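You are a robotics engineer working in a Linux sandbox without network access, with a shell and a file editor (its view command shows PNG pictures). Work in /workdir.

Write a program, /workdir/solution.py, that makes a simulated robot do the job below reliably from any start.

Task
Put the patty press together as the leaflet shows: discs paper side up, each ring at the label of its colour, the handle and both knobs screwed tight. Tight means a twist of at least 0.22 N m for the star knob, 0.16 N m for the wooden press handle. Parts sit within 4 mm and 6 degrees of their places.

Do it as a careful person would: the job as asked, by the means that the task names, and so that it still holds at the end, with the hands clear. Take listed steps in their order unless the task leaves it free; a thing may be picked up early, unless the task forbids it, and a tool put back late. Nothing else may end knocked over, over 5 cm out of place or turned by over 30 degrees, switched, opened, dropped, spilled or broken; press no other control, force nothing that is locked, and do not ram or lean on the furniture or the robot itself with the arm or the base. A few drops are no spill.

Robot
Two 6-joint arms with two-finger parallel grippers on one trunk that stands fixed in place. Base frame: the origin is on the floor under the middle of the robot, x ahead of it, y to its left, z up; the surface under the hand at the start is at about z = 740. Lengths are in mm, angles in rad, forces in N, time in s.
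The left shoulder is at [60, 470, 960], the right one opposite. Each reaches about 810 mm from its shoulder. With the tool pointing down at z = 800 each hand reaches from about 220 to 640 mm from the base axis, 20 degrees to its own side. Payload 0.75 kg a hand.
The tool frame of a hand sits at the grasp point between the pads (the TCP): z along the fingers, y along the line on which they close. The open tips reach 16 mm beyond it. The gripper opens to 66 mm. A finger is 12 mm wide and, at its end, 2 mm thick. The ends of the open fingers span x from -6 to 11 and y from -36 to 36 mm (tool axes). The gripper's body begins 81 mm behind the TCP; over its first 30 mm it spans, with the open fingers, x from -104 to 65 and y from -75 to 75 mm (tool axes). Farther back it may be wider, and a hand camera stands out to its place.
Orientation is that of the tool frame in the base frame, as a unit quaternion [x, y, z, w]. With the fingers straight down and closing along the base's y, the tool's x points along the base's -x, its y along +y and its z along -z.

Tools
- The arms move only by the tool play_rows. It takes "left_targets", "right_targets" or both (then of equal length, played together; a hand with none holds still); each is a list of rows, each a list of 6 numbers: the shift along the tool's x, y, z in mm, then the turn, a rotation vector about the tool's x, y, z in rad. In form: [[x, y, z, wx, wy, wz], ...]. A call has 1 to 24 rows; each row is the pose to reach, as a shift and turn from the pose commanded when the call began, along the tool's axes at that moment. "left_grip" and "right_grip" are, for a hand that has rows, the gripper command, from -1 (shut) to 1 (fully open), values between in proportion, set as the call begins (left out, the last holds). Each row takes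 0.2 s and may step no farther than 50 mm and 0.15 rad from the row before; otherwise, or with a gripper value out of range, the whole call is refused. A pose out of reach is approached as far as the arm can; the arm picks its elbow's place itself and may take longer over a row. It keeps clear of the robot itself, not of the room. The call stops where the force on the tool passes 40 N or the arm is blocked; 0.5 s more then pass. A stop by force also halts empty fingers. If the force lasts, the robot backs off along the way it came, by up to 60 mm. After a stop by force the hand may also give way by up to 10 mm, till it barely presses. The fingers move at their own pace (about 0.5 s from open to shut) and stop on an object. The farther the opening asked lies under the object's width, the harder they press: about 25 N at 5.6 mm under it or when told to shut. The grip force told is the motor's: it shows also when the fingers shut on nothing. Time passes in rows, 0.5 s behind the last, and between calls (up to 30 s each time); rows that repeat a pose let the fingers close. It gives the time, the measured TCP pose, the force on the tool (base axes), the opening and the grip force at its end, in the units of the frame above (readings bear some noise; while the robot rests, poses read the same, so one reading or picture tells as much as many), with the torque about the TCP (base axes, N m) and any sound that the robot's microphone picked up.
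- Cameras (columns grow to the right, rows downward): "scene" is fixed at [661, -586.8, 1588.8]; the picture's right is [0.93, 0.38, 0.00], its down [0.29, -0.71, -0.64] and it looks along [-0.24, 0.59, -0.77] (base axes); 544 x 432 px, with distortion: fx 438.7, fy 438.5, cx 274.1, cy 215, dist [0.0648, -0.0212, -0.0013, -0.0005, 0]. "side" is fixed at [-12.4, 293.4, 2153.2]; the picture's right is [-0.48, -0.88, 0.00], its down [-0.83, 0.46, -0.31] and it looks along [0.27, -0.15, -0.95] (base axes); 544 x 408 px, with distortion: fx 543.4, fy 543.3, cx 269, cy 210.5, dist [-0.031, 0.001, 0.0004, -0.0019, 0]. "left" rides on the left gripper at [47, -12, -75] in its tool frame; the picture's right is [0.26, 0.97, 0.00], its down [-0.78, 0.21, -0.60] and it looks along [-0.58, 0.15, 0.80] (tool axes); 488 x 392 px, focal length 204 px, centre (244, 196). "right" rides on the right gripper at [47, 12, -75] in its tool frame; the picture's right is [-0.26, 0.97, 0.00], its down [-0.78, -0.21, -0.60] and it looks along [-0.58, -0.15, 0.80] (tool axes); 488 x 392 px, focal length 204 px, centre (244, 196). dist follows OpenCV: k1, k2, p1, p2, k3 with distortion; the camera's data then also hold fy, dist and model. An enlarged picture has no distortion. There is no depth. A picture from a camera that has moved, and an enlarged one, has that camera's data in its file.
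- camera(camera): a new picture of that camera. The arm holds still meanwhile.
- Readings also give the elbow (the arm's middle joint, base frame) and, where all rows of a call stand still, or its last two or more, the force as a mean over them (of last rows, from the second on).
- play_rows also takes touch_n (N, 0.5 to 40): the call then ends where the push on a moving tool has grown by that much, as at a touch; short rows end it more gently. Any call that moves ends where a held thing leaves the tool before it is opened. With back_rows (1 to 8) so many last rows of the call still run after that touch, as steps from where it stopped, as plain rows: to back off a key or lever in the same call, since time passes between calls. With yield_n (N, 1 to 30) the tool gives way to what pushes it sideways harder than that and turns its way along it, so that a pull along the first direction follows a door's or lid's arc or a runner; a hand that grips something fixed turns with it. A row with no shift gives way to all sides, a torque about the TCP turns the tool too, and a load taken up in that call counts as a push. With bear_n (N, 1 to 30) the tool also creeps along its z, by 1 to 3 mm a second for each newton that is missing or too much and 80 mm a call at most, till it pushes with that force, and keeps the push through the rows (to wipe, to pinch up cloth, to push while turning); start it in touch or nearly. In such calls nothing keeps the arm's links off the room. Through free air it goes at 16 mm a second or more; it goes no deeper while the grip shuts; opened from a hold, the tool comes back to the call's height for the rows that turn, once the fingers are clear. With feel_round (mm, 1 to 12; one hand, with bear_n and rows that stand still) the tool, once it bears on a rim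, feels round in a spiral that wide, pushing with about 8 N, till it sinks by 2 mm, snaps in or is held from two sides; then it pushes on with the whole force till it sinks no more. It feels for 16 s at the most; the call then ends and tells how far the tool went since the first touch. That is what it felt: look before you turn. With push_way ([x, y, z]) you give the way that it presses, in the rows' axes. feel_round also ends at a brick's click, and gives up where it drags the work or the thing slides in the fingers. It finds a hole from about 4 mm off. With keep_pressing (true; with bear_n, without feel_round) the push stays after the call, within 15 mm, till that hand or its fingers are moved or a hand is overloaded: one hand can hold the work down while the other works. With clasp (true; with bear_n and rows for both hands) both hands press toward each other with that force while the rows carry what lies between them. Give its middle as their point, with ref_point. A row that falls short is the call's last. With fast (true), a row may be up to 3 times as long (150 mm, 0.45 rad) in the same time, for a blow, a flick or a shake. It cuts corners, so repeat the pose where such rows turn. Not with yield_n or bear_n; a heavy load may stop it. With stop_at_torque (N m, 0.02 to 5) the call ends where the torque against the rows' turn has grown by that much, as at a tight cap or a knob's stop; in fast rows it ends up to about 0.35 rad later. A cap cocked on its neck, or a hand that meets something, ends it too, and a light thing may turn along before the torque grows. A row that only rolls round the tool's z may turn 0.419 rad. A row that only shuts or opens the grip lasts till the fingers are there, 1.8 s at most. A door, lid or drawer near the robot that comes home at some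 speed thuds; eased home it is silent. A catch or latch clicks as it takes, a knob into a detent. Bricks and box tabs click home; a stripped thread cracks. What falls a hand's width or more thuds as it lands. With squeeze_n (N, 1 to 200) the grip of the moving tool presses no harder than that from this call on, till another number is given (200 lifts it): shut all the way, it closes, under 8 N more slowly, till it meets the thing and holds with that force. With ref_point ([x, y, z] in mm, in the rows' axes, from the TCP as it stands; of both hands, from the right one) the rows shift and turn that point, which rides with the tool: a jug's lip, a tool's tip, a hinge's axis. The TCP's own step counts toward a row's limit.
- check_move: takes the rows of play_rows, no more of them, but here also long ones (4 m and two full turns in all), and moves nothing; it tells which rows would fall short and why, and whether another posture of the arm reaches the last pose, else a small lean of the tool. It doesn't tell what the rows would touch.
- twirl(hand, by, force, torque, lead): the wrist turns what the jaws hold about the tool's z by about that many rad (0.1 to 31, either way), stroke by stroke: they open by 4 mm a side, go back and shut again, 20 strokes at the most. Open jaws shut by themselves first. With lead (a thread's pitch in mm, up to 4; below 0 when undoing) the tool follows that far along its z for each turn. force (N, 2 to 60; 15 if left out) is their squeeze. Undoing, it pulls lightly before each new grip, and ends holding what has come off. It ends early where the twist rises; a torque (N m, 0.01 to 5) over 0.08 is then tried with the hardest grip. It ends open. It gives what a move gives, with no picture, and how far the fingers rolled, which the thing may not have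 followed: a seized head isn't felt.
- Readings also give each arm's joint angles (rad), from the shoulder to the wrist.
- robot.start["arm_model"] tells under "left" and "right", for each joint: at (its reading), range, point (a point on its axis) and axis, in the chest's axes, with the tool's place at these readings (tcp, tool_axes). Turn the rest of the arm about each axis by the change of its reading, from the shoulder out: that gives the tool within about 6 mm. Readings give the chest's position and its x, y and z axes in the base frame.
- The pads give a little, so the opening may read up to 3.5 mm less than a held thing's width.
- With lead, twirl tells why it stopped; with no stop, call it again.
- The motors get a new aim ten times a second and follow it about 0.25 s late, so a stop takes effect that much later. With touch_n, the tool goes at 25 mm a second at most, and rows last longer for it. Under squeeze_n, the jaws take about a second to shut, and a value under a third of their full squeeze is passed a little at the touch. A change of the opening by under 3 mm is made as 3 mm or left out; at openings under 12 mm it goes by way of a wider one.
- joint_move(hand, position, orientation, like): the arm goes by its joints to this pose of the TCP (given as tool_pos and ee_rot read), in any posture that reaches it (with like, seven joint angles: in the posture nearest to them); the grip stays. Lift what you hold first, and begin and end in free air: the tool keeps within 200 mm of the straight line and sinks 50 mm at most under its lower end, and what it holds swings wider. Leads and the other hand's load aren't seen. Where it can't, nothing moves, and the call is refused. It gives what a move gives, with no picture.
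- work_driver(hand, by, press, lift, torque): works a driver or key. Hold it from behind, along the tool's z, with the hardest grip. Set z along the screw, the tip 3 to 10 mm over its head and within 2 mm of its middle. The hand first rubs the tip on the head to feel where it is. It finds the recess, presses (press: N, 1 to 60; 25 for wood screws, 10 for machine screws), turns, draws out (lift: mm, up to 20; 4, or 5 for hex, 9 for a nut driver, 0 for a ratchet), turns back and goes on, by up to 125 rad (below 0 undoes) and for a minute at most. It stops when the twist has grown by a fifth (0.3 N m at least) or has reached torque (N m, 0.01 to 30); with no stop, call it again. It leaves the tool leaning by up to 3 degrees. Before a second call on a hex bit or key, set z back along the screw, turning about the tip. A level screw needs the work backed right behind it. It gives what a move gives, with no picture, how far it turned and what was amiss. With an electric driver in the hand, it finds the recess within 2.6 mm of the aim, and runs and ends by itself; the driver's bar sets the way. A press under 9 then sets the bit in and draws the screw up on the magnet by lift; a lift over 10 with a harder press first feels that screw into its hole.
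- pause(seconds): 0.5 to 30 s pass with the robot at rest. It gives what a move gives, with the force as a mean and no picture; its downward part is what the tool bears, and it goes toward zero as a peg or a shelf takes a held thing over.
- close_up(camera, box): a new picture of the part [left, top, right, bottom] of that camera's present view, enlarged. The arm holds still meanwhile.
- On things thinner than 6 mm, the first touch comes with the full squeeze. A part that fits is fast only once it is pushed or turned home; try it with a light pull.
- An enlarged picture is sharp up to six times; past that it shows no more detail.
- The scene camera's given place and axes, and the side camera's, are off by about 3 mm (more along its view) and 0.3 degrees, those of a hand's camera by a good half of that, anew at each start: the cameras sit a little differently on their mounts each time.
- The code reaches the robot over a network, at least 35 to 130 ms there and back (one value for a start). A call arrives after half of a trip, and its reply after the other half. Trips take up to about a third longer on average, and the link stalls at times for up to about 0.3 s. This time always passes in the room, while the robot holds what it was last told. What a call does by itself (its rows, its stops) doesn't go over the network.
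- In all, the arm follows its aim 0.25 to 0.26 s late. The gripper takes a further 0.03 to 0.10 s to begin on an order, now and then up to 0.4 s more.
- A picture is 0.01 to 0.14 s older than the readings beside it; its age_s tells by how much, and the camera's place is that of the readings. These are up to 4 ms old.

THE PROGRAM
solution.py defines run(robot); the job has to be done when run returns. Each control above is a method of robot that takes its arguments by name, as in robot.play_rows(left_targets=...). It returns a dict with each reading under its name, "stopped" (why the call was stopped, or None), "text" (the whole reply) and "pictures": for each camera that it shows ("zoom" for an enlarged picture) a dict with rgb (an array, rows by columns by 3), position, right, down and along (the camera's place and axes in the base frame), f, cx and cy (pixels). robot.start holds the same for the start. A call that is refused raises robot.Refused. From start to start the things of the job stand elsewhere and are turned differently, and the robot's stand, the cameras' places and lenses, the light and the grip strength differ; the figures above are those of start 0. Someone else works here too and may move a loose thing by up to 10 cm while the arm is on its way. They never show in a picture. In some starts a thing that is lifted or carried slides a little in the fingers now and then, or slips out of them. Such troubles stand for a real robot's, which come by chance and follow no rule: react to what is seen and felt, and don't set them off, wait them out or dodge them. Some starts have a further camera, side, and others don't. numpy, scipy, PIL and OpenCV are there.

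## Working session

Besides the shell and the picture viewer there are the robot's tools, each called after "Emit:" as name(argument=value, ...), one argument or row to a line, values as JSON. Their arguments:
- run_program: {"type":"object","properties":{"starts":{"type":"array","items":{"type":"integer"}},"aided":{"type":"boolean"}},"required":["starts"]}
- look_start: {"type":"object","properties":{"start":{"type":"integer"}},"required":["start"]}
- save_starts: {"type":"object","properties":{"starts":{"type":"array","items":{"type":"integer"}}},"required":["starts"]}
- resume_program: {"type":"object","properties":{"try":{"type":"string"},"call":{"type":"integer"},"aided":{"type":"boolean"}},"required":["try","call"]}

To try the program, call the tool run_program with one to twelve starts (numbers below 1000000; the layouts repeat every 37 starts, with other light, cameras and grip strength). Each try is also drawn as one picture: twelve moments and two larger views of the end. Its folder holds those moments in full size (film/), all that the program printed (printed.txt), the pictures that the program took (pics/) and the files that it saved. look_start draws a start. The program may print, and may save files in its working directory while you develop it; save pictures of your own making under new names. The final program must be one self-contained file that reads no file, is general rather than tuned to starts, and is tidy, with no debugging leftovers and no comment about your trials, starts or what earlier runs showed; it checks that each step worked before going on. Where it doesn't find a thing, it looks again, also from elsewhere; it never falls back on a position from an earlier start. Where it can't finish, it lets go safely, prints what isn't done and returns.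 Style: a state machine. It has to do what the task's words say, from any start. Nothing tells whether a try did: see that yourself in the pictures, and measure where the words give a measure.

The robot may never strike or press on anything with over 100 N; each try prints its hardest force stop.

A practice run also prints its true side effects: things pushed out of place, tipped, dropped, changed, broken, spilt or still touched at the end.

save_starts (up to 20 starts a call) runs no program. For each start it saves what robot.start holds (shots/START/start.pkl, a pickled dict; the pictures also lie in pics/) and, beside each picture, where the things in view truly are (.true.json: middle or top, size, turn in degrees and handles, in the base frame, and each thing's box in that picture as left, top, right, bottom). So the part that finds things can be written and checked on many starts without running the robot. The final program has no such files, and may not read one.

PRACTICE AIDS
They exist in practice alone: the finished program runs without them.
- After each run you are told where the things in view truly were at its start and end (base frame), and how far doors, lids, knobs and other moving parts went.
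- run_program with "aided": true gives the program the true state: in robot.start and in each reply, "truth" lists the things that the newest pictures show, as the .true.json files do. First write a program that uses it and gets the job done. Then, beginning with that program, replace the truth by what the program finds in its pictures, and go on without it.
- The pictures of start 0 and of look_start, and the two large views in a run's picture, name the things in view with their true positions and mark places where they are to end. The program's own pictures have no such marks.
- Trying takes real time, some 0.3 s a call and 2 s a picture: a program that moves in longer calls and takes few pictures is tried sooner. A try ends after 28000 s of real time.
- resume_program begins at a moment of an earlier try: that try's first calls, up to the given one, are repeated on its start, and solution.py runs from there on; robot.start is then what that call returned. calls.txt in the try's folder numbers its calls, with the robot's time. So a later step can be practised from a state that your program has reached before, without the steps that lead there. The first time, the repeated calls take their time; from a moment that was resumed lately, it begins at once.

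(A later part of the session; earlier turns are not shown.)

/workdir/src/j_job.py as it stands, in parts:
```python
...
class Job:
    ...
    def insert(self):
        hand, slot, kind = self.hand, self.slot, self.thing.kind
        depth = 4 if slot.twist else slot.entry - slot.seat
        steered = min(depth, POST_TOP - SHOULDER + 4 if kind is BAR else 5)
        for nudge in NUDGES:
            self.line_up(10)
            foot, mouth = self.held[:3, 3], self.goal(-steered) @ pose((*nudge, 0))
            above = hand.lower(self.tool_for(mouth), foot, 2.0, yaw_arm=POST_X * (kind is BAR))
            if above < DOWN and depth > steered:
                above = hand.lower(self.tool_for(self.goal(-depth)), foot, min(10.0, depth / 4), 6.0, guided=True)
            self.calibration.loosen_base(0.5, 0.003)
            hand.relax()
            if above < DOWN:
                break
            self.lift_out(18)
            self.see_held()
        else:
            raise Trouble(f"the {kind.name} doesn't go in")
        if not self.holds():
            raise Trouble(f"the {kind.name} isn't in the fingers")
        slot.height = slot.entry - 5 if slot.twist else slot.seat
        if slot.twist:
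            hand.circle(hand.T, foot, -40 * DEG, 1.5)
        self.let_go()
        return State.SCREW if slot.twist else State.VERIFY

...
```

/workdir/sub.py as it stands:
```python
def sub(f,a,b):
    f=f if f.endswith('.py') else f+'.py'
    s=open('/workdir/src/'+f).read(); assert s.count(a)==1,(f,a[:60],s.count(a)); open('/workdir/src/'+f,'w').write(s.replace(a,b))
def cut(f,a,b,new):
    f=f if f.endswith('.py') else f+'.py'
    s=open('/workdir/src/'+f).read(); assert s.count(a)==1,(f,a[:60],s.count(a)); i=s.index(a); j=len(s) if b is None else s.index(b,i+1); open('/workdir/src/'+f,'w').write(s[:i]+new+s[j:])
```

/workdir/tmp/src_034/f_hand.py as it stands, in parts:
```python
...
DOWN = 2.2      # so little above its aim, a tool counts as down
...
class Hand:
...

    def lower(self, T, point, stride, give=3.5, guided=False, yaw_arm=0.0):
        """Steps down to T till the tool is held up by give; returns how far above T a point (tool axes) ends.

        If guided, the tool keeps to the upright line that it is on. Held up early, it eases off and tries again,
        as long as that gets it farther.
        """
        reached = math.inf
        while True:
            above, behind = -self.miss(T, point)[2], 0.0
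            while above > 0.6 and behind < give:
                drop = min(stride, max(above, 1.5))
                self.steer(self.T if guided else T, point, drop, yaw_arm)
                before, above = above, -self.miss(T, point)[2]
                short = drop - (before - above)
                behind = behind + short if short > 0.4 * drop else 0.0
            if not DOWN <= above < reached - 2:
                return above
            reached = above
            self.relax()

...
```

```bash
cd /workdir; tail -8 solution.py | cut -c1-150; cut -c1-160 runs/036_start154/notes.txt | head -50
```

```text
        print('calls',SPY.n,'cpu %.0f'%time.process_time(),'done',sum(s.done for s in job.world.slots))
STOP=lambda job,name:job.slot is not None and job.slot.kind is SLEEVE
_run=run
def run(robot):
    if abs(robot.start['clock']-1072)<6 and robot.start['right_gripper_width']<12:
        print(robot.start['text']); return
    _run(robot)
RESUME=pickle.loads(b'\x80\x04\x95\xddL\x00\x00\x00\x00\x00\x00BKB\x00\x00\x80\x04\x95@B\x00\x00\x00\x00\x00\x00\x8c\x06choose\x94}\x94(\x8c\x03cal\x9
[975] choose follower at  t=0 cpu=1 real=656
   plan follower left 52  6.4 2.1 [759.8 236.4 758. ] [482. 152. 740.]
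[975] approach follower at  t=0 cpu=3 real=658
   fit0 track_base base sup 0.00 n 0 [0. 0. 0. 0. 0. 0.]
[979] grasp follower at  t=1053 cpu=5 real=664
      come_down_to 6 calls [ 0.1 -0.8  0.4 -0.2  0.1 -0.1]
   fit1 locate follower sup 0.94 n 190 [ 2.1 -0.4  1.2  0.3  0.2  0.1]
      at [760.8 224.8 740.1] [-297.4  257.3  -13.9] 
      lower 5 calls [ 0.   0.1 -0.6 -0.  -0.2 -0. ] [-297.3  257.3   18.6] 0.6 0.2 0.6 0.4 0.1 
   fit2 see_held follower sup 0.92 n 159 [-0.8 -0.   0.8  0.  -0.4 -0. ]
      held [27.6  0.  27.8] w 22.8 
[997] carry follower at  t=1068 cpu=6 real=674
[1000] set_down follower at  t=1077 cpu=6 real=681
   fit3 see_held follower sup 0.92 n 158 [-0.   0.   0.1  0.  -0.2 -0. ]
      held [27.6  0.  27.8] w 22.8 
   fit4 track_base base sup 0.94 n 119 [ 0.8  0.   0.5 -0.  -0.   0.3]
      come_down_to 5 calls [ 0.2 -0.2  0.6 -0.1  0.  -0.1]
   fit5 see_held follower sup 0.95 n 163 [ 0.  0. -0.  0.  0. -0.]
      held [27.6  0.  27.8] w 22.8 
      lower 8 calls [-1.6  1.4 -1.4  0.1  0.1 -0.4] [-237.2  -22.6  -13.6] 0.4 0.3 0.3 0.2 0.2 0.6 1.0 2.1 
[1027] choose follower at  t=1098 cpu=8 real=699
   plan follower left 8  0.0 0.0 [484.  150.2 758. ] [352.  -8. 740.]
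[1027] approach follower at  t=1098 cpu=9 real=700
   fit6 track_base base sup 0.97 n 37 [-0.1  1.   0.2  0.1 -0.   0. ]
[1031] grasp follower at  t=1107 cpu=11 real=707
      come_down_to 4 calls [-1.  -0.1 -1.2  0.2  0.3  0.3]
   fit7 locate follower sup 0.93 n 196 [ 0.2 -1.  -0.6  0.   0.2  0. ]
      at [484.7 149.1 739.9] [-235.4  -21.4  -14.1] 
      lower 7 calls [ 0.3 -1.3  2.1 -0.3  0.6  0.5] [-236.8  -21.6    9.9] 1.3 1.3 1.3 1.7 1.5 1.4 1.4 
   fit8 see_held follower sup 0.96 n 145 [-0.6  0.2 -0.2 -0.1 -0.2  0. ]
      held [ 3.5 -0.1 30.7] w 22.8 
[1049] carry follower at  t=1122 cpu=12 real=717
[1051] set_down follower at  t=1126 cpu=12 real=720
   fit9 see_held follower sup 0.97 n 144 [-0.   0.1  0.  -0.1 -0.1  0. ]
      held [ 3.5 -0.1 30.7] w 22.8 
   fit10 track_base base sup 0.87 n 235 [ 0.4 -1.8 -0.7 -0.  -0.1 -0.1]
      come_down_to 5 calls [ 0.   0.1 -0.1  0.2 -0.  -0.4]
   fit11 see_held follower sup 0.93 n 139 [ 0.   0.1 -0.1 -0.  -0.   0. ]
      held [ 3.5 -0.1 30.6] w 22.8 
      lower 8 calls [-0.8  0.8 -1.6  0.3  0.1 -0.3] [ -85.2 -161.4  -13.4] 0.3 0.8 0.3 0.3 0.5 1.1 1.2 1.1 
[1075] choose follower at  t=1145 cpu=14 real=736
   plan follower right 0  0.0 0.7 [352.8  -8.8 758. ] None
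[1075] approach follower at  t=1145 cpu=14 real=736
   fit12 track_base base sup 0.98 n 127 [ 0.1  1.  -0.   0.2 -0.  -0.1]
[1083] grasp follower at  t=1163 cpu=16 real=747
      come_down_to 4 calls [-1.3 -0.5 -0.6  0.  -0.2  0.2]
   fit13 locate follower sup 0.87 n 187 [-0.1 -0.2 -1.1 -0.2  0.1 -0. ]
      at [351.9  -8.2 739.8] [ -85.7 -162.3  -14.2] 
      lower 7 calls [ 0.7  0.9  1.9  0.3 -0.3  0.1] [ -84.9 -163.1   10.1] 0.9 0.7 0.7 0.3 0.2 0.1 1.1 
   fit14 see_held follower sup 0.91 n 130 [-1.1 -0.1 -0.6  0.1 -0.1  0. ]
```

Emit:
resume_program(
  try="034_start36",
  call=1032,
  aided=false,
)

```text
start 36: the program ran to its end; ended at 1072 s after 0 calls; force stops 1, the hardest at 52 N; side effects: press bar is still touched; picture: runs/038_start36/film.png
truly, at the start (base frame, mm): patty press base middle [473.0, -29.0, 797.0], turned -80.0 degrees; lifter disc middle [343.0, 224.0, 744.0], turned -12.0 degrees; red mould ring middle [410.0, 413.0, 753.0], turned -10.0 degrees; press follower middle [673.0, 386.0, 758.0], turned -35.0 degrees; lifter disc middle [328.0, 327.0, 744.0], turned -125.0 degrees; yellow mould ring middle [462.0, 214.0, 753.0], turned -63.0 degrees; press follower middle [537.0, 299.0, 758.0], turned -81.0 degrees; lifter disc middle [307.0, 412.0, 744.0], turned 110.0 degrees; green mould ring middle [428.0, 322.0, 753.0], turned -98.0 degrees; press follower middle [518.0, 430.0, 758.0], turned 132.0 degrees; press bar middle [363.0, -20.0, 752.0], turned -91.0 degrees; stop sleeve middle [587.0, -229.0, 763.0], turned 169.0 degrees; press spring middle [392.0, -346.0, 755.0], turned -170.0 degrees; stop sleeve middle [276.0, -292.0, 763.0], turned -115.0 degrees; press spring middle [354.0, -286.0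, 755.0], turned -149.0 degrees; star knob middle [334.0, -213.0, 752.0], turned 99.0 degrees
truly, at the end (base frame, mm): patty press base middle [473.0, -29.0, 797.0], turned -80.0 degrees; red mould ring middle [466.0, 50.0, 767.0], turned 80.0 degrees; press follower middle [495.0, -103.0, 781.0], turned -5.0 degrees; yellow mould ring middle [481.0, -27.0, 767.0], turned -33.0 degrees; press follower middle [481.0, -27.0, 781.0], turned -6.0 degrees; green mould ring middle [495.0, -104.0, 767.0], turned 172.0 degrees; press follower middle [466.0, 51.0, 781.0], turned -64.0 degrees; press bar middle [481.0, -26.0, 812.0], turned -80.0 degrees; stop sleeve middle [506.0, -161.0, 777.0], turned 169.0 degrees; press spring middle [392.0, -346.0, 755.0], turned -170.0 degrees; stop sleeve middle [456.0, 108.0, 777.0], turned -24.0 degrees; press spring middle [354.0, -286.0, 755.0], turned -149.0 degrees; star knob middle [334.0, -213.0, 752.0], turned 99.0 degrees; star knob middle [485.0, -241.0, 752.0], turned -150.0 degrees; wooden press handle middle [561.0, -346.0, 756.0], turned -12.0 degrees; leaflet middle [684.0, 37.0, 873.0], turned -86.0 degrees
clock: 1072.3
left_tool_pos: [309.6, 483.8, 1024.0]
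left_ee_rot: [-0.023, 0.999, 0.022, 0.01]
left_ft_force: [-0.1, -0.4, 0.1]
left_wrist_torque: [0.02, 0.02, 0.0]
left_gripper_width: 33.5
left_grasp_force: 0.0
left_joint angles: [-0.019, -0.365, 0.0, 2.061, -0.044, 1.426, 0.033]
left_elbow: [8.9, 468.9, 1262.0]
right_tool_pos: [479.7, -31.9, 830.3]
right_ee_rot: [-0.33, 0.921, 0.077, 0.192]
right_ft_force: [4.8, 4.9, 1.4]
right_wrist_torque: [-0.3, 0.11, -0.02]
right_gripper_width: 6.9
right_grasp_force: 32.8
right_joint angles: [0.82, 0.77, 0.0, 1.215, -0.059, 0.742, 0.168]
right_elbow: [232.0, -285.9, 1134.1]
chest position: [-0.0, 0.3, 960.1]
chest axes: [[1.0, 0.0, 0.0], [0.0, 1.0, 0.0], [0.0, 0.0, 1.0]]
stops so far: 1, the hardest at 52 N
stopped (right hand): the force on the tool passed its limit at 52 N (the readings are from after the stop); the commanded pose is now the measured one
```

```bash
cd /workdir && cat > tmp/ed.py <<'E'
from sub import *
sub('f_hand','''    def lower(self, T, point, stride, give=3.5, guided=False, yaw_arm=0.0):
        """Steps down to T till the tool is held up by give; returns how far above T a point (tool axes) ends.

        If guided, the tool keeps to the upright line that it is on. Held up early, it eases off and tries again,
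        as long as that gets it farther.
''','''    def lower(self, T, point, stride, guided=False, yaw_arm=0.0):
        """Steps down to T till the tool is held up; returns how far above T a point (tool axes) ends.

        If guided, the tool keeps to the upright line that it is on and pushes harder on the way.
        Held up early, it eases off and tries again, as long as that gets it farther.
''')
sub('f_hand','''            while above > 0.6 and behind < give:''','''            while above > 0.6 and behind < (6.0 if guided and above >= DOWN else 3.5):''')
sub('j_job','''min(10.0, depth / 4), 6.0, guided=True)''','''min(10.0, depth / 4), guided=True)''')
E
./py tmp/ed.py; grep -n "\.lower(" src/*.py | grep -v "name.lower"; ./mk spy; rm -rf tmp/src_039; cp -r src tmp/src_039
```

```text
src/j_job.py:333:        if hand.lower(pick.tool, pad, 4.0) > 3:
src/j_job.py:366:            above = hand.lower(self.tool_for(mouth), foot, 2.0, yaw_arm=POST_X * (kind is BAR))
src/j_job.py:368:                above = hand.lower(self.tool_for(self.goal(-depth)), foot, min(10.0, depth / 4), guided=True)
src/j_job.py:394:            above = hand.lower(self.tool_for(self.goal(-1)), self.held[:3, 3], 2.5)
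src/j_job.py:434:            hand.lower(tool, pad, 2.5)
src/j_job.py:518:            hand.lower(shifted(hand.T, (TABLE - hand.T[2, 3]) * UP), self.held[:3, 3], 5.0, guided=True)
```

Emit:
run_program(
  starts=[191,197,199,200,201,203,204,205,206,208,209,210],
  aided=false,
)

```text
start 191: the program ran to its end; ended at 3048 s after 2715 calls; force stops 0; side effects: none; picture: runs/039_start191/film.png
truly, at the start (base frame, mm): patty press base middle [505.0, -80.0, 797.0], turned -86.0 degrees; lifter disc middle [452.0, 145.0, 744.0], turned 170.0 degrees; red mould ring middle [495.0, 355.0, 753.0], turned -72.0 degrees; press follower middle [751.0, 232.0, 758.0], turned 134.0 degrees; lifter disc middle [416.0, 251.0, 744.0], turned 63.0 degrees; yellow mould ring middle [574.0, 153.0, 753.0], turned -101.0 degrees; press follower middle [655.0, 202.0, 758.0], turned 167.0 degrees; lifter disc middle [401.0, 403.0, 744.0], turned 126.0 degrees; green mould ring middle [517.0, 260.0, 753.0], turned -81.0 degrees; press follower middle [650.0, 350.0, 758.0], turned -112.0 degrees; press bar middle [405.0, -66.0, 752.0], turned -89.0 degrees; stop sleeve middle [599.0, -86.0, 763.0], turned 132.0 degrees; press spring middle [606.0, -413.0, 755.0], turned -132.0 degrees; stop sleeve middle [431.0, -341.0, 763.0], turned -121.0 degrees; press spring middle [596.0, -366.0, 755.0], turned 31.0 degrees; star knob middle [351.0, -288.0, 752.0], turned 9.0 degrees
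truly, at the end (base frame, mm): patty press base middle [505.0, -80.0, 797.0], turned -87.0 degrees; lifter disc middle [517.0, -157.0, 758.0], turned 109.0 degrees; red mould ring middle [508.0, -2.0, 767.0], turned -42.0 degrees; press follower middle [519.0, -157.0, 781.0], turned -93.0 degrees; lifter disc middle [508.0, -2.0, 758.0], turned 18.0 degrees; yellow mould ring middle [513.0, -79.0, 767.0], turned -75.0 degrees; press follower middle [512.0, -80.0, 781.0], turned -79.0 degrees; lifter disc middle [513.0, -79.0, 758.0], turned 171.0 degrees; green mould ring middle [518.0, -157.0, 767.0], turned -141.0 degrees; press follower middle [507.0, -2.0, 781.0], turned -157.0 degrees; press bar middle [512.0, -80.0, 812.0], turned -87.0 degrees; stop sleeve middle [522.0, -216.0, 777.0], turned 178.0 degrees; press spring middle [505.0, 57.0, 827.0], turned -150.0 degrees; stop sleeve middle [505.0, 57.0, 777.0], turned 105.0 degrees; press spring middle [520.0, -216.0, 827.0], turned 121.0 degrees; star knob middle [505.0, 57.0, 854.0], turned 69.0 degrees
screw (knob on the red side's post): the knob doesn't go down on its thread
The press is put together.
calls 2715 cpu 185 done 17

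start 197: the program ran to its end; ended at 2596 s after 2169 calls; force stops 0; side effects: none; picture: runs/039_start197/film.png
truly, at the start (base frame, mm): patty press base middle [506.0, -23.0, 797.0], turned -92.0 degrees; lifter disc middle [384.0, 206.0, 744.0], turned -61.0 degrees; red mould ring middle [496.0, 392.0, 753.0], turned -89.0 degrees; press follower middle [584.0, 224.0, 758.0], turned -161.0 degrees; lifter disc middle [418.0, 349.0, 744.0], turned 4.0 degrees; yellow mould ring middle [492.0, 215.0, 753.0], turned -79.0 degrees; press follower middle [755.0, 335.0, 758.0], turned -154.0 degrees; lifter disc middle [355.0, 433.0, 744.0], turned -83.0 degrees; green mould ring middle [574.0, 347.0, 753.0], turned -92.0 degrees; press follower middle [654.0, 324.0, 758.0], turned 179.0 degrees; press bar middle [409.0, -2.0, 752.0], turned -88.0 degrees; stop sleeve middle [446.0, -224.0, 763.0], turned -172.0 degrees; press spring middle [348.0, 10.0, 755.0], turned 101.0 degrees; stop sleeve middle [603.0, -36.0, 763.0], turned 75.0 degrees; press spring middle [432.0, -288.0, 755.0], turned 90.0 degrees; star knob middle [342.0, -125.0, 752.0], turned 95.0 degrees
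truly, at the end (base frame, mm): patty press base middle [504.0, -20.0, 797.0], turned -90.0 degrees; lifter disc middle [511.0, -19.0, 758.0], turned 136.0 degrees; red mould ring middle [513.0, 59.0, 767.0], turned 107.0 degrees; press follower middle [513.0, 59.0, 781.0], turned -70.0 degrees; lifter disc middle [511.0, -98.0, 758.0], turned -116.0 degrees; yellow mould ring middle [512.0, -19.0, 767.0], turned -152.0 degrees; press follower middle [511.0, -99.0, 781.0], turned 177.0 degrees; lifter disc middle [512.0, 58.0, 758.0], turned 83.0 degrees; green mould ring middle [512.0, -98.0, 767.0], turned 150.0 degrees; press follower middle [513.0, -19.0, 781.0], turned -179.0 degrees; press bar middle [511.0, -20.0, 812.0], turned -90.0 degrees; stop sleeve middle [512.0, 118.0, 777.0], turned -125.0 degrees; press spring middle [513.0, 117.0, 827.0], turned 118.0 degrees; stop sleeve middle [511.0, -156.0, 777.0], turned 122.0 degrees; press spring middle [512.0, -156.0, 827.0], turned 152.0 degrees; star knob middle [513.0, 117.0, 854.0], turned 151.0 degrees
grasp (disc at the yellow label): the disc isn't seen where it should be
The press is put together.
calls 2169 cpu 149 done 17

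start 199: the program ran to its end; ended at 2898 s after 2385 calls; force stops 0; side effects: none; picture: runs/039_start199/film.png
truly, at the start (base frame, mm): patty press base middle [526.0, -11.0, 797.0], turned -90.0 degrees; lifter disc middle [372.0, 208.0, 744.0], turned -138.0 degrees; red mould ring middle [593.0, 406.0, 753.0], turned -76.0 degrees; press follower middle [587.0, 228.0, 758.0], turned -91.0 degrees; lifter disc middle [393.0, 326.0, 744.0], turned 94.0 degrees; yellow mould ring middle [465.0, 206.0, 753.0], turned -76.0 degrees; press follower middle [680.0, 329.0, 758.0], turned -98.0 degrees; lifter disc middle [362.0, 420.0, 744.0], turned 175.0 degrees; green mould ring middle [491.0, 315.0, 753.0], turned -102.0 degrees; press follower middle [591.0, 307.0, 758.0], turned 81.0 degrees; press bar middle [368.0, -8.0, 752.0], turned -83.0 degrees; stop sleeve middle [583.0, -252.0, 763.0], turned 41.0 degrees; press spring middle [627.0, -290.0, 755.0], turned 83.0 degrees; stop sleeve middle [488.0, -387.0, 763.0], turned -35.0 degrees; press spring middle [522.0, -281.0, 755.0], turned -92.0 degrees; star knob middle [375.0, -209.0, 752.0], turned 43.0 degrees
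truly, at the end (base frame, mm): patty press base middle [525.0, -11.0, 797.0], turned -90.0 degrees; lifter disc middle [533.0, -11.0, 758.0], turned 102.0 degrees; red mould ring middle [534.0, 66.0, 767.0], turned -120.0 degrees; press follower middle [534.0, -13.0, 781.0], turned -30.0 degrees; lifter disc middle [533.0, -89.0, 758.0], turned 21.0 degrees; yellow mould ring middle [534.0, -12.0, 767.0], turned -166.0 degrees; press follower middle [533.0, -90.0, 781.0], turned 111.0 degrees; lifter disc middle [533.0, 67.0, 758.0], turned 12.0 degrees; green mould ring middle [533.0, -90.0, 767.0], turned -133.0 degrees; press follower middle [534.0, 67.0, 781.0], turned -174.0 degrees; press bar middle [534.0, -11.0, 812.0], turned -90.0 degrees; stop sleeve middle [534.0, -147.0, 777.0], turned 72.0 degrees; press spring middle [535.0, -147.0, 827.0], turned 124.0 degrees; stop sleeve middle [533.0, 126.0, 777.0], turned -2.0 degrees; press spring middle [533.0, 126.0, 827.0], turned -19.0 degrees; star knob middle [534.0, -148.0, 854.0], turned 95.0 degrees
The press is put together.
calls 2385 cpu 157 done 17

start 200: the program ran to its end; ended at 2560 s after 2092 calls; force stops 0; side effects: none; picture: runs/039_start200/film.png
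truly, at the start (base frame, mm): patty press base middle [479.0, -221.0, 797.0], turned -76.0 degrees; lifter disc middle [372.0, 145.0, 744.0], turned -96.0 degrees; red mould ring middle [446.0, 302.0, 753.0], turned -140.0 degrees; press follower middle [413.0, 63.0, 758.0], turned 77.0 degrees; lifter disc middle [355.0, 215.0, 744.0], turned -90.0 degrees; yellow mould ring middle [500.0, 68.0, 753.0], turned -79.0 degrees; press follower middle [608.0, 316.0, 758.0], turned 105.0 degrees; lifter disc middle [285.0, 239.0, 744.0], turned 165.0 degrees; green mould ring middle [445.0, 215.0, 753.0], turned -90.0 degrees; press follower middle [552.0, 213.0, 758.0], turned -50.0 degrees; press bar middle [327.0, -56.0, 752.0], turned -86.0 degrees; stop sleeve middle [546.0, -487.0, 763.0], turned 109.0 degrees; press spring middle [452.0, -501.0, 755.0], turned -88.0 degrees; stop sleeve middle [497.0, -437.0, 763.0], turned 153.0 degrees; press spring middle [384.0, -457.0, 755.0], turned 161.0 degrees; star knob middle [355.0, -325.0, 752.0], turned 118.0 degrees
truly, at the end (base frame, mm): patty press base middle [478.0, -221.0, 797.0], turned -76.0 degrees; red mould ring middle [467.0, -143.0, 767.0], turned -35.0 degrees; press follower middle [467.0, -143.0, 781.0], turned -178.0 degrees; yellow mould ring middle [486.0, -218.0, 767.0], turned -49.0 degrees; press follower middle [486.0, -218.0, 781.0], turned 60.0 degrees; lifter disc middle [486.0, -219.0, 758.0], turned -90.0 degrees; green mould ring middle [505.0, -295.0, 767.0], turned -135.0 degrees; press follower middle [505.0, -294.0, 781.0], turned -169.0 degrees; press bar middle [486.0, -219.0, 812.0], turned -76.0 degrees; stop sleeve middle [452.0, -86.0, 777.0], turned -176.0 degrees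; press spring middle [452.0, -86.0, 827.0], turned -42.0 degrees; stop sleeve middle [520.0, -352.0, 777.0], turned -162.0 degrees; press spring middle [521.0, -351.0, 827.0], turned -94.0 degrees; star knob middle [452.0, -86.0, 854.0], turned 32.0 degrees; star knob middle [520.0, -352.0, 854.0], turned -92.0 degrees; wooden press handle middle [486.0, -219.0, 836.0], turned 161.0 degrees
grasp (green ring): the green ring isn't seen where it should be
The press is put together.
calls 2092 cpu 163 done 17

start 201: the program ran to its end; ended at 2042 s after 1778 calls; force stops 0; side effects: none; picture: runs/039_start201/film.png
truly, at the start (base frame, mm): patty press base middle [396.0, -47.0, 797.0], turned 98.0 degrees; lifter disc middle [351.0, 169.0, 744.0], turned -81.0 degrees; red mould ring middle [529.0, 358.0, 753.0], turned -102.0 degrees; press follower middle [522.0, -63.0, 758.0], turned -103.0 degrees; lifter disc middle [456.0, 271.0, 744.0], turned -166.0 degrees; yellow mould ring middle [514.0, 182.0, 753.0], turned -91.0 degrees; press follower middle [528.0, 100.0, 758.0], turned -102.0 degrees; lifter disc middle [425.0, 363.0, 744.0], turned -157.0 degrees; green mould ring middle [658.0, 259.0, 753.0], turned 97.0 degrees; press follower middle [307.0, 250.0, 758.0], turned -81.0 degrees; press bar middle [293.0, -105.0, 752.0], turned -89.0 degrees; stop sleeve middle [511.0, -213.0, 763.0], turned -166.0 degrees; press spring middle [542.0, -121.0, 755.0], turned -151.0 degrees; stop sleeve middle [355.0, -373.0, 763.0], turned 138.0 degrees; press spring middle [376.0, -424.0, 755.0], turned 39.0 degrees; star knob middle [314.0, -300.0, 752.0], turned 28.0 degrees
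truly, at the end (base frame, mm): patty press base middle [396.0, -47.0, 797.0], turned 98.0 degrees; lifter disc middle [378.0, 30.0, 758.0], turned 9.0 degrees; red mould ring middle [399.0, -125.0, 767.0], turned 123.0 degrees; press follower middle [400.0, -125.0, 781.0], turned 122.0 degrees; lifter disc middle [398.0, -125.0, 758.0], turned 88.0 degrees; yellow mould ring middle [388.0, -49.0, 767.0], turned -135.0 degrees; press follower middle [378.0, 28.0, 781.0], turned 17.0 degrees; lifter disc middle [388.0, -48.0, 758.0], turned 98.0 degrees; green mould ring middle [378.0, 29.0, 767.0], turned 172.0 degrees; press follower middle [388.0, -50.0, 781.0], turned 85.0 degrees; press bar middle [388.0, -48.0, 812.0], turned -82.0 degrees; stop sleeve middle [406.0, -184.0, 777.0], turned -136.0 degrees; press spring middle [369.0, 87.0, 827.0], turned -157.0 degrees; stop sleeve middle [371.0, 88.0, 777.0], turned 19.0 degrees; press spring middle [407.0, -183.0, 827.0], turned 115.0 degrees; star knob middle [370.0, 88.0, 854.0], turned -46.0 degrees
The press is put together.
calls 1778 cpu 108 done 17

start 203: the program ran to its end; ended at 2977 s after 2680 calls; force stops 0; side effects: none; picture: runs/039_start203/film.png
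truly, at the start (base frame, mm): patty press base middle [535.0, -11.0, 797.0], turned -88.0 degrees; lifter disc middle [391.0, 217.0, 744.0], turned 26.0 degrees; red mould ring middle [490.0, 402.0, 753.0], turned -90.0 degrees; press follower middle [600.0, 332.0, 758.0], turned -33.0 degrees; lifter disc middle [397.0, 300.0, 744.0], turned -68.0 degrees; yellow mould ring middle [508.0, 210.0, 753.0], turned -79.0 degrees; press follower middle [333.0, 389.0, 758.0], turned 7.0 degrees; lifter disc middle [417.0, 408.0, 744.0], turned -87.0 degrees; green mould ring middle [509.0, 306.0, 753.0], turned 8.0 degrees; press follower middle [756.0, 366.0, 758.0], turned -71.0 degrees; press bar middle [390.0, 0.0, 752.0], turned -90.0 degrees; stop sleeve middle [553.0, -298.0, 763.0], turned -134.0 degrees; press spring middle [442.0, -122.0, 755.0], turned 76.0 degrees; stop sleeve middle [445.0, -166.0, 763.0], turned 62.0 degrees; press spring middle [436.0, -347.0, 755.0], turned -100.0 degrees; star knob middle [415.0, -277.0, 752.0], turned -58.0 degrees
truly, at the end (base frame, mm): patty press base middle [535.0, -11.0, 797.0], turned -88.0 degrees; lifter disc middle [543.0, -10.0, 758.0], turned -78.0 degrees; red mould ring middle [540.0, 68.0, 767.0], turned 60.0 degrees; press follower middle [544.0, -9.0, 781.0], turned 28.0 degrees; lifter disc middle [545.0, -89.0, 758.0], turned -36.0 degrees; yellow mould ring middle [543.0, -10.0, 767.0], turned -139.0 degrees; press follower middle [540.0, 67.0, 781.0], turned -158.0 degrees; lifter disc middle [540.0, 67.0, 758.0], turned 107.0 degrees; green mould ring middle [544.0, -89.0, 767.0], turned -6.0 degrees; press follower middle [544.0, -89.0, 781.0], turned -87.0 degrees; press bar middle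 [543.0, -12.0, 812.0], turned -88.0 degrees; stop sleeve middle [539.0, 126.0, 777.0], turned -73.0 degrees; press spring middle [548.0, -148.0, 827.0], turned 63.0 degrees; stop sleeve middle [548.0, -148.0, 777.0], turned 48.0 degrees; press spring middle [540.0, 126.0, 827.0], turned -39.0 degrees; star knob middle [547.0, -148.0, 854.0], turned 26.0 degrees
grasp (spring on the red side's post): the fingers don't get down beside the spring
The press is put together.
calls 2680 cpu 170 done 17

start 204: the program ran to its end; ended at 2333 s after 2034 calls; force stops 0; side effects: none; picture: runs/039_start204/film.png
truly, at the start (base frame, mm): patty press base middle [450.0, -95.0, 797.0], turned -97.0 degrees; lifter disc middle [301.0, 159.0, 744.0], turned 37.0 degrees; red mould ring middle [531.0, 281.0, 753.0], turned 168.0 degrees; press follower middle [518.0, 123.0, 758.0], turned -13.0 degrees; lifter disc middle [322.0, 244.0, 744.0], turned -94.0 degrees; yellow mould ring middle [400.0, 161.0, 753.0], turned -99.0 degrees; press follower middle [626.0, 213.0, 758.0], turned -4.0 degrees; lifter disc middle [405.0, 351.0, 744.0], turned 113.0 degrees; green mould ring middle [449.0, 269.0, 753.0], turned -96.0 degrees; press follower middle [659.0, 344.0, 758.0], turned 69.0 degrees; press bar middle [340.0, -50.0, 752.0], turned -90.0 degrees; stop sleeve middle [295.0, -268.0, 763.0], turned 148.0 degrees; press spring middle [582.0, -325.0, 755.0], turned 122.0 degrees; stop sleeve middle [309.0, -338.0, 763.0], turned -37.0 degrees; press spring middle [557.0, -231.0, 755.0], turned -9.0 degrees; star knob middle [449.0, -366.0, 752.0], turned -17.0 degrees
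truly, at the end (base frame, mm): patty press base middle [449.0, -94.0, 797.0], turned -96.0 degrees; lifter disc middle [466.0, -17.0, 758.0], turned 37.0 degrees; red mould ring middle [465.0, -17.0, 767.0], turned -72.0 degrees; press follower middle [457.0, -93.0, 781.0], turned 48.0 degrees; lifter disc middle [448.0, -173.0, 758.0], turned 116.0 degrees; yellow mould ring middle [457.0, -94.0, 767.0], turned 157.0 degrees; press follower middle [447.0, -173.0, 781.0], turned -108.0 degrees; lifter disc middle [457.0, -94.0, 758.0], turned -172.0 degrees; green mould ring middle [447.0, -173.0, 767.0], turned 85.0 degrees; press follower middle [465.0, -17.0, 781.0], turned 25.0 degrees; press bar middle [457.0, -95.0, 812.0], turned -96.0 degrees; stop sleeve middle [472.0, 41.0, 777.0], turned -91.0 degrees; press spring middle [473.0, 42.0, 827.0], turned 109.0 degrees; stop sleeve middle [441.0, -231.0, 777.0], turned -22.0 degrees; press spring middle [442.0, -230.0, 827.0], turned 24.0 degrees; star knob middle [472.0, 41.0, 854.0], turned -61.0 degrees
The press is put together.
calls 2034 cpu 128 done 17

start 205: the program ran to its end; ended at 2464 s after 2165 calls; force stops 0; side effects: none; picture: runs/039_start205/film.png
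truly, at the start (base frame, mm): patty press base middle [496.0, -89.0, 797.0], turned -88.0 degrees; lifter disc middle [333.0, 148.0, 744.0], turned 85.0 degrees; red mould ring middle [524.0, 296.0, 753.0], turned -94.0 degrees; press follower middle [521.0, 215.0, 758.0], turned -87.0 degrees; lifter disc middle [330.0, 261.0, 744.0], turned 166.0 degrees; yellow mould ring middle [445.0, 152.0, 753.0], turned -97.0 degrees; press follower middle [606.0, 316.0, 758.0], turned -131.0 degrees; lifter disc middle [317.0, 364.0, 744.0], turned -87.0 degrees; green mould ring middle [444.0, 232.0, 753.0], turned -3.0 degrees; press follower middle [580.0, 411.0, 758.0], turned 129.0 degrees; press bar middle [340.0, -50.0, 752.0], turned -90.0 degrees; stop sleeve middle [388.0, -173.0, 763.0], turned -30.0 degrees; press spring middle [717.0, -346.0, 755.0], turned -53.0 degrees; stop sleeve middle [311.0, -308.0, 763.0], turned -178.0 degrees; press spring middle [439.0, -437.0, 755.0], turned -119.0 degrees; star knob middle [490.0, -300.0, 752.0], turned -34.0 degrees
truly, at the end (base frame, mm): patty press base middle [495.0, -88.0, 797.0], turned -88.0 degrees; lifter disc middle [500.0, -9.0, 758.0], turned 86.0 degrees; red mould ring middle [500.0, -9.0, 767.0], turned -63.0 degrees; press follower middle [500.0, -9.0, 781.0], turned -117.0 degrees; lifter disc middle [502.0, -88.0, 758.0], turned -119.0 degrees; yellow mould ring middle [502.0, -88.0, 767.0], turned 8.0 degrees; press follower middle [504.0, -165.0, 781.0], turned 80.0 degrees; lifter disc middle [506.0, -165.0, 758.0], turned 65.0 degrees; green mould ring middle [505.0, -165.0, 767.0], turned -92.0 degrees; press follower middle [501.0, -87.0, 781.0], turned 69.0 degrees; press bar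 middle [503.0, -88.0, 812.0], turned -88.0 degrees; stop sleeve middle [498.0, 49.0, 777.0], turned 120.0 degrees; press spring middle [497.0, 48.0, 827.0], turned -17.0 degrees; stop sleeve middle [508.0, -224.0, 777.0], turned -163.0 degrees; press spring middle [507.0, -225.0, 827.0], turned -135.0 degrees; star knob middle [508.0, -225.0, 854.0], turned -75.0 degrees
The press is put together.
calls 2165 cpu 148 done 17

start 206: the program ran to its end; ended at 3293 s after 2880 calls; force stops 0; side effects: none; picture: runs/039_start206/film.png
truly, at the start (base frame, mm): patty press base middle [568.0, -100.0, 797.0], turned -84.0 degrees; lifter disc middle [434.0, 25.0, 744.0], turned 156.0 degrees; red mould ring middle [620.0, 301.0, 753.0], turned -89.0 degrees; press follower middle [723.0, 237.0, 758.0], turned -25.0 degrees; lifter disc middle [398.0, 342.0, 744.0], turned -150.0 degrees; yellow mould ring middle [622.0, 181.0, 753.0], turned -107.0 degrees; press follower middle [728.0, 327.0, 758.0], turned -76.0 degrees; lifter disc middle [477.0, 351.0, 744.0], turned -1.0 degrees; green mould ring middle [534.0, 257.0, 753.0], turned -84.0 degrees; press follower middle [452.0, 205.0, 758.0], turned 66.0 degrees; press bar middle [401.0, -289.0, 752.0], turned 94.0 degrees; stop sleeve middle [653.0, -343.0, 763.0], turned 1.0 degrees; press spring middle [650.0, -393.0, 755.0], turned -69.0 degrees; stop sleeve middle [719.0, -439.0, 763.0], turned 58.0 degrees; press spring middle [505.0, -485.0, 755.0], turned 94.0 degrees; star knob middle [517.0, -324.0, 752.0], turned 37.0 degrees
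truly, at the end (base frame, mm): patty press base middle [568.0, -99.0, 797.0], turned -85.0 degrees; lifter disc middle [567.0, -21.0, 758.0], turned 112.0 degrees; red mould ring middle [568.0, -21.0, 767.0], turned -148.0 degrees; press follower middle [583.0, -177.0, 781.0], turned 108.0 degrees; lifter disc middle [583.0, -177.0, 758.0], turned 107.0 degrees; yellow mould ring middle [576.0, -99.0, 767.0], turned -138.0 degrees; press follower middle [577.0, -99.0, 781.0], turned 132.0 degrees; lifter disc middle [575.0, -99.0, 758.0], turned -47.0 degrees; green mould ring middle [582.0, -177.0, 767.0], turned 156.0 degrees; press follower middle [568.0, -22.0, 781.0], turned 80.0 degrees; press bar middle [576.0, -99.0, 812.0], turned -84.0 degrees; stop sleeve middle [589.0, -235.0, 777.0], turned 46.0 degrees; press spring middle [562.0, 38.0, 827.0], turned -101.0 degrees; stop sleeve middle [562.0, 38.0, 777.0], turned 58.0 degrees; press spring middle [590.0, -235.0, 827.0], turned 103.0 degrees; star knob middle [589.0, -235.0, 854.0], turned 14.0 degrees
grasp (disc at the green label): the disc isn't seen where it should be
screw (knob on the red side's post): the knob doesn't go down on its thread
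The press is put together.
calls 2880 cpu 187 done 17

start 208: the program ran to its end; ended at 2960 s after 2747 calls; force stops 0; side effects: none; picture: runs/039_start208/film.png
truly, at the start (base frame, mm): patty press base middle [559.0, -50.0, 797.0], turned -82.0 degrees; lifter disc middle [370.0, 217.0, 744.0], turned 25.0 degrees; red mould ring middle [570.0, 355.0, 753.0], turned -86.0 degrees; press follower middle [631.0, 172.0, 758.0], turned -96.0 degrees; lifter disc middle [445.0, 279.0, 744.0], turned -87.0 degrees; yellow mould ring middle [555.0, 168.0, 753.0], turned 83.0 degrees; press follower middle [464.0, 198.0, 758.0], turned -91.0 degrees; lifter disc middle [429.0, 362.0, 744.0], turned -47.0 degrees; green mould ring middle [602.0, 259.0, 753.0], turned 91.0 degrees; press follower middle [716.0, 188.0, 758.0], turned 91.0 degrees; press bar middle [448.0, -29.0, 752.0], turned -92.0 degrees; stop sleeve middle [601.0, -403.0, 763.0], turned 142.0 degrees; press spring middle [575.0, -288.0, 755.0], turned -51.0 degrees; stop sleeve middle [421.0, -343.0, 763.0], turned 10.0 degrees; press spring middle [690.0, -393.0, 755.0], turned 61.0 degrees; star knob middle [477.0, -295.0, 752.0], turned 35.0 degrees
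truly, at the end (base frame, mm): patty press base middle [558.0, -51.0, 797.0], turned -82.0 degrees; lifter disc middle [555.0, 28.0, 758.0], turned -51.0 degrees; red mould ring middle [555.0, 29.0, 767.0], turned -116.0 degrees; press follower middle [565.0, -49.0, 781.0], turned 144.0 degrees; lifter disc middle [576.0, -127.0, 758.0], turned -86.0 degrees; yellow mould ring middle [565.0, -50.0, 767.0], turned 68.0 degrees; press follower middle [555.0, 30.0, 781.0], turned 44.0 degrees; lifter disc middle [565.0, -50.0, 758.0], turned -1.0 degrees; green mould ring middle [576.0, -128.0, 767.0], turned 29.0 degrees; press follower middle [575.0, -128.0, 781.0], turned 135.0 degrees; press bar middle [565.0, -50.0, 812.0], turned -82.0 degrees; stop sleeve middle [585.0, -185.0, 777.0], turned -174.0 degrees; press spring middle [547.0, 86.0, 827.0], turned -10.0 degrees; stop sleeve middle [547.0, 87.0, 777.0], turned 56.0 degrees; press spring middle [585.0, -185.0, 827.0], turned 97.0 degrees; star knob middle [547.0, 86.0, 854.0], turned 59.0 degrees
The press is put together.
calls 2747 cpu 171 done 17

start 209: the program ran to its end; ended at 2541 s after 2231 calls; force stops 0; side effects: none; picture: runs/039_start209/film.png
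truly, at the start (base frame, mm): patty press base middle [460.0, -81.0, 797.0], turned -92.0 degrees; lifter disc middle [326.0, 168.0, 744.0], turned -164.0 degrees; red mould ring middle [476.0, 373.0, 753.0], turned 164.0 degrees; press follower middle [654.0, 194.0, 758.0], turned -154.0 degrees; lifter disc middle [306.0, 262.0, 744.0], turned 30.0 degrees; yellow mould ring middle [435.0, 145.0, 753.0], turned 105.0 degrees; press follower middle [578.0, 291.0, 758.0], turned 147.0 degrees; lifter disc middle [377.0, 346.0, 744.0], turned 58.0 degrees; green mould ring middle [486.0, 249.0, 753.0], turned -85.0 degrees; press follower middle [672.0, 365.0, 758.0], turned -43.0 degrees; press bar middle [364.0, -67.0, 752.0], turned -91.0 degrees; stop sleeve middle [344.0, -442.0, 763.0], turned 74.0 degrees; press spring middle [548.0, -75.0, 755.0], turned -84.0 degrees; stop sleeve middle [535.0, -381.0, 763.0], turned 156.0 degrees; press spring middle [299.0, -203.0, 755.0], turned -24.0 degrees; star knob middle [286.0, -113.0, 752.0], turned -90.0 degrees
truly, at the end (base frame, mm): patty press base middle [459.0, -80.0, 797.0], turned -91.0 degrees; lifter disc middle [468.0, -2.0, 758.0], turned -164.0 degrees; red mould ring middle [469.0, -3.0, 767.0], turned 0.0 degrees; press follower middle [463.0, -158.0, 781.0], turned 163.0 degrees; lifter disc middle [465.0, -158.0, 758.0], turned -43.0 degrees; yellow mould ring middle [467.0, -80.0, 767.0], turned 30.0 degrees; press follower middle [469.0, -4.0, 781.0], turned 72.0 degrees; lifter disc middle [466.0, -80.0, 758.0], turned -91.0 degrees; green mould ring middle [464.0, -158.0, 767.0], turned 155.0 degrees; press follower middle [467.0, -81.0, 781.0], turned -118.0 degrees; press bar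 middle [467.0, -80.0, 812.0], turned -91.0 degrees; stop sleeve middle [464.0, -216.0, 777.0], turned 135.0 degrees; press spring middle [470.0, 57.0, 827.0], turned 7.0 degrees; stop sleeve middle [469.0, 58.0, 777.0], turned -100.0 degrees; press spring middle [465.0, -216.0, 827.0], turned -129.0 degrees; star knob middle [469.0, 57.0, 854.0], turned -29.0 degrees
The press is put together.
calls 2231 cpu 142 done 17

start 210: the program ran to its end; ended at 3153 s after 2654 calls; force stops 0; side effects: none; picture: runs/039_start210/film.png
truly, at the start (base frame, mm): patty press base middle [541.0, -98.0, 797.0], turned -96.0 degrees; lifter disc middle [368.0, 93.0, 744.0], turned 94.0 degrees; red mould ring middle [559.0, 312.0, 753.0], turned -103.0 degrees; press follower middle [572.0, 119.0, 758.0], turned -163.0 degrees; lifter disc middle [322.0, 204.0, 744.0], turned -155.0 degrees; yellow mould ring middle [470.0, 119.0, 753.0], turned -96.0 degrees; press follower middle [626.0, 221.0, 758.0], turned -86.0 degrees; lifter disc middle [423.0, 228.0, 744.0], turned -89.0 degrees; green mould ring middle [528.0, 224.0, 753.0], turned -85.0 degrees; press follower middle [702.0, 301.0, 758.0], turned -82.0 degrees; press bar middle [422.0, -109.0, 752.0], turned -91.0 degrees; stop sleeve middle [386.0, -319.0, 763.0], turned -100.0 degrees; press spring middle [515.0, -318.0, 755.0], turned -9.0 degrees; stop sleeve middle [621.0, -484.0, 763.0], turned 140.0 degrees; press spring middle [552.0, -311.0, 755.0], turned -105.0 degrees; star knob middle [440.0, -340.0, 752.0], turned 130.0 degrees
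truly, at the end (base frame, mm): patty press base middle [541.0, -98.0, 797.0], turned -96.0 degrees; lifter disc middle [558.0, -22.0, 758.0], turned 64.0 degrees; red mould ring middle [557.0, -22.0, 767.0], turned -178.0 degrees; press follower middle [550.0, -98.0, 781.0], turned -28.0 degrees; lifter disc middle [549.0, -99.0, 758.0], turned -168.0 degrees; yellow mould ring middle [549.0, -98.0, 767.0], turned -112.0 degrees; press follower middle [557.0, -21.0, 781.0], turned -131.0 degrees; lifter disc middle [540.0, -176.0, 758.0], turned 165.0 degrees; green mould ring middle [540.0, -176.0, 767.0], turned 141.0 degrees; press follower middle [540.0, -176.0, 781.0], turned -52.0 degrees; press bar middle [549.0, -99.0, 812.0], turned -96.0 degrees; stop sleeve middle [534.0, -234.0, 777.0], turned -55.0 degrees; press spring middle [565.0, 37.0, 827.0], turned 65.0 degrees; stop sleeve middle [565.0, 38.0, 777.0], turned -99.0 degrees; press spring middle [533.0, -235.0, 827.0], turned -152.0 degrees; star knob middle [534.0, -235.0, 854.0], turned 148.0 degrees
screw (knob on the red side's post): the knob doesn't go down on its thread
The press is put together.
calls 2654 cpu 176 done 17
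```

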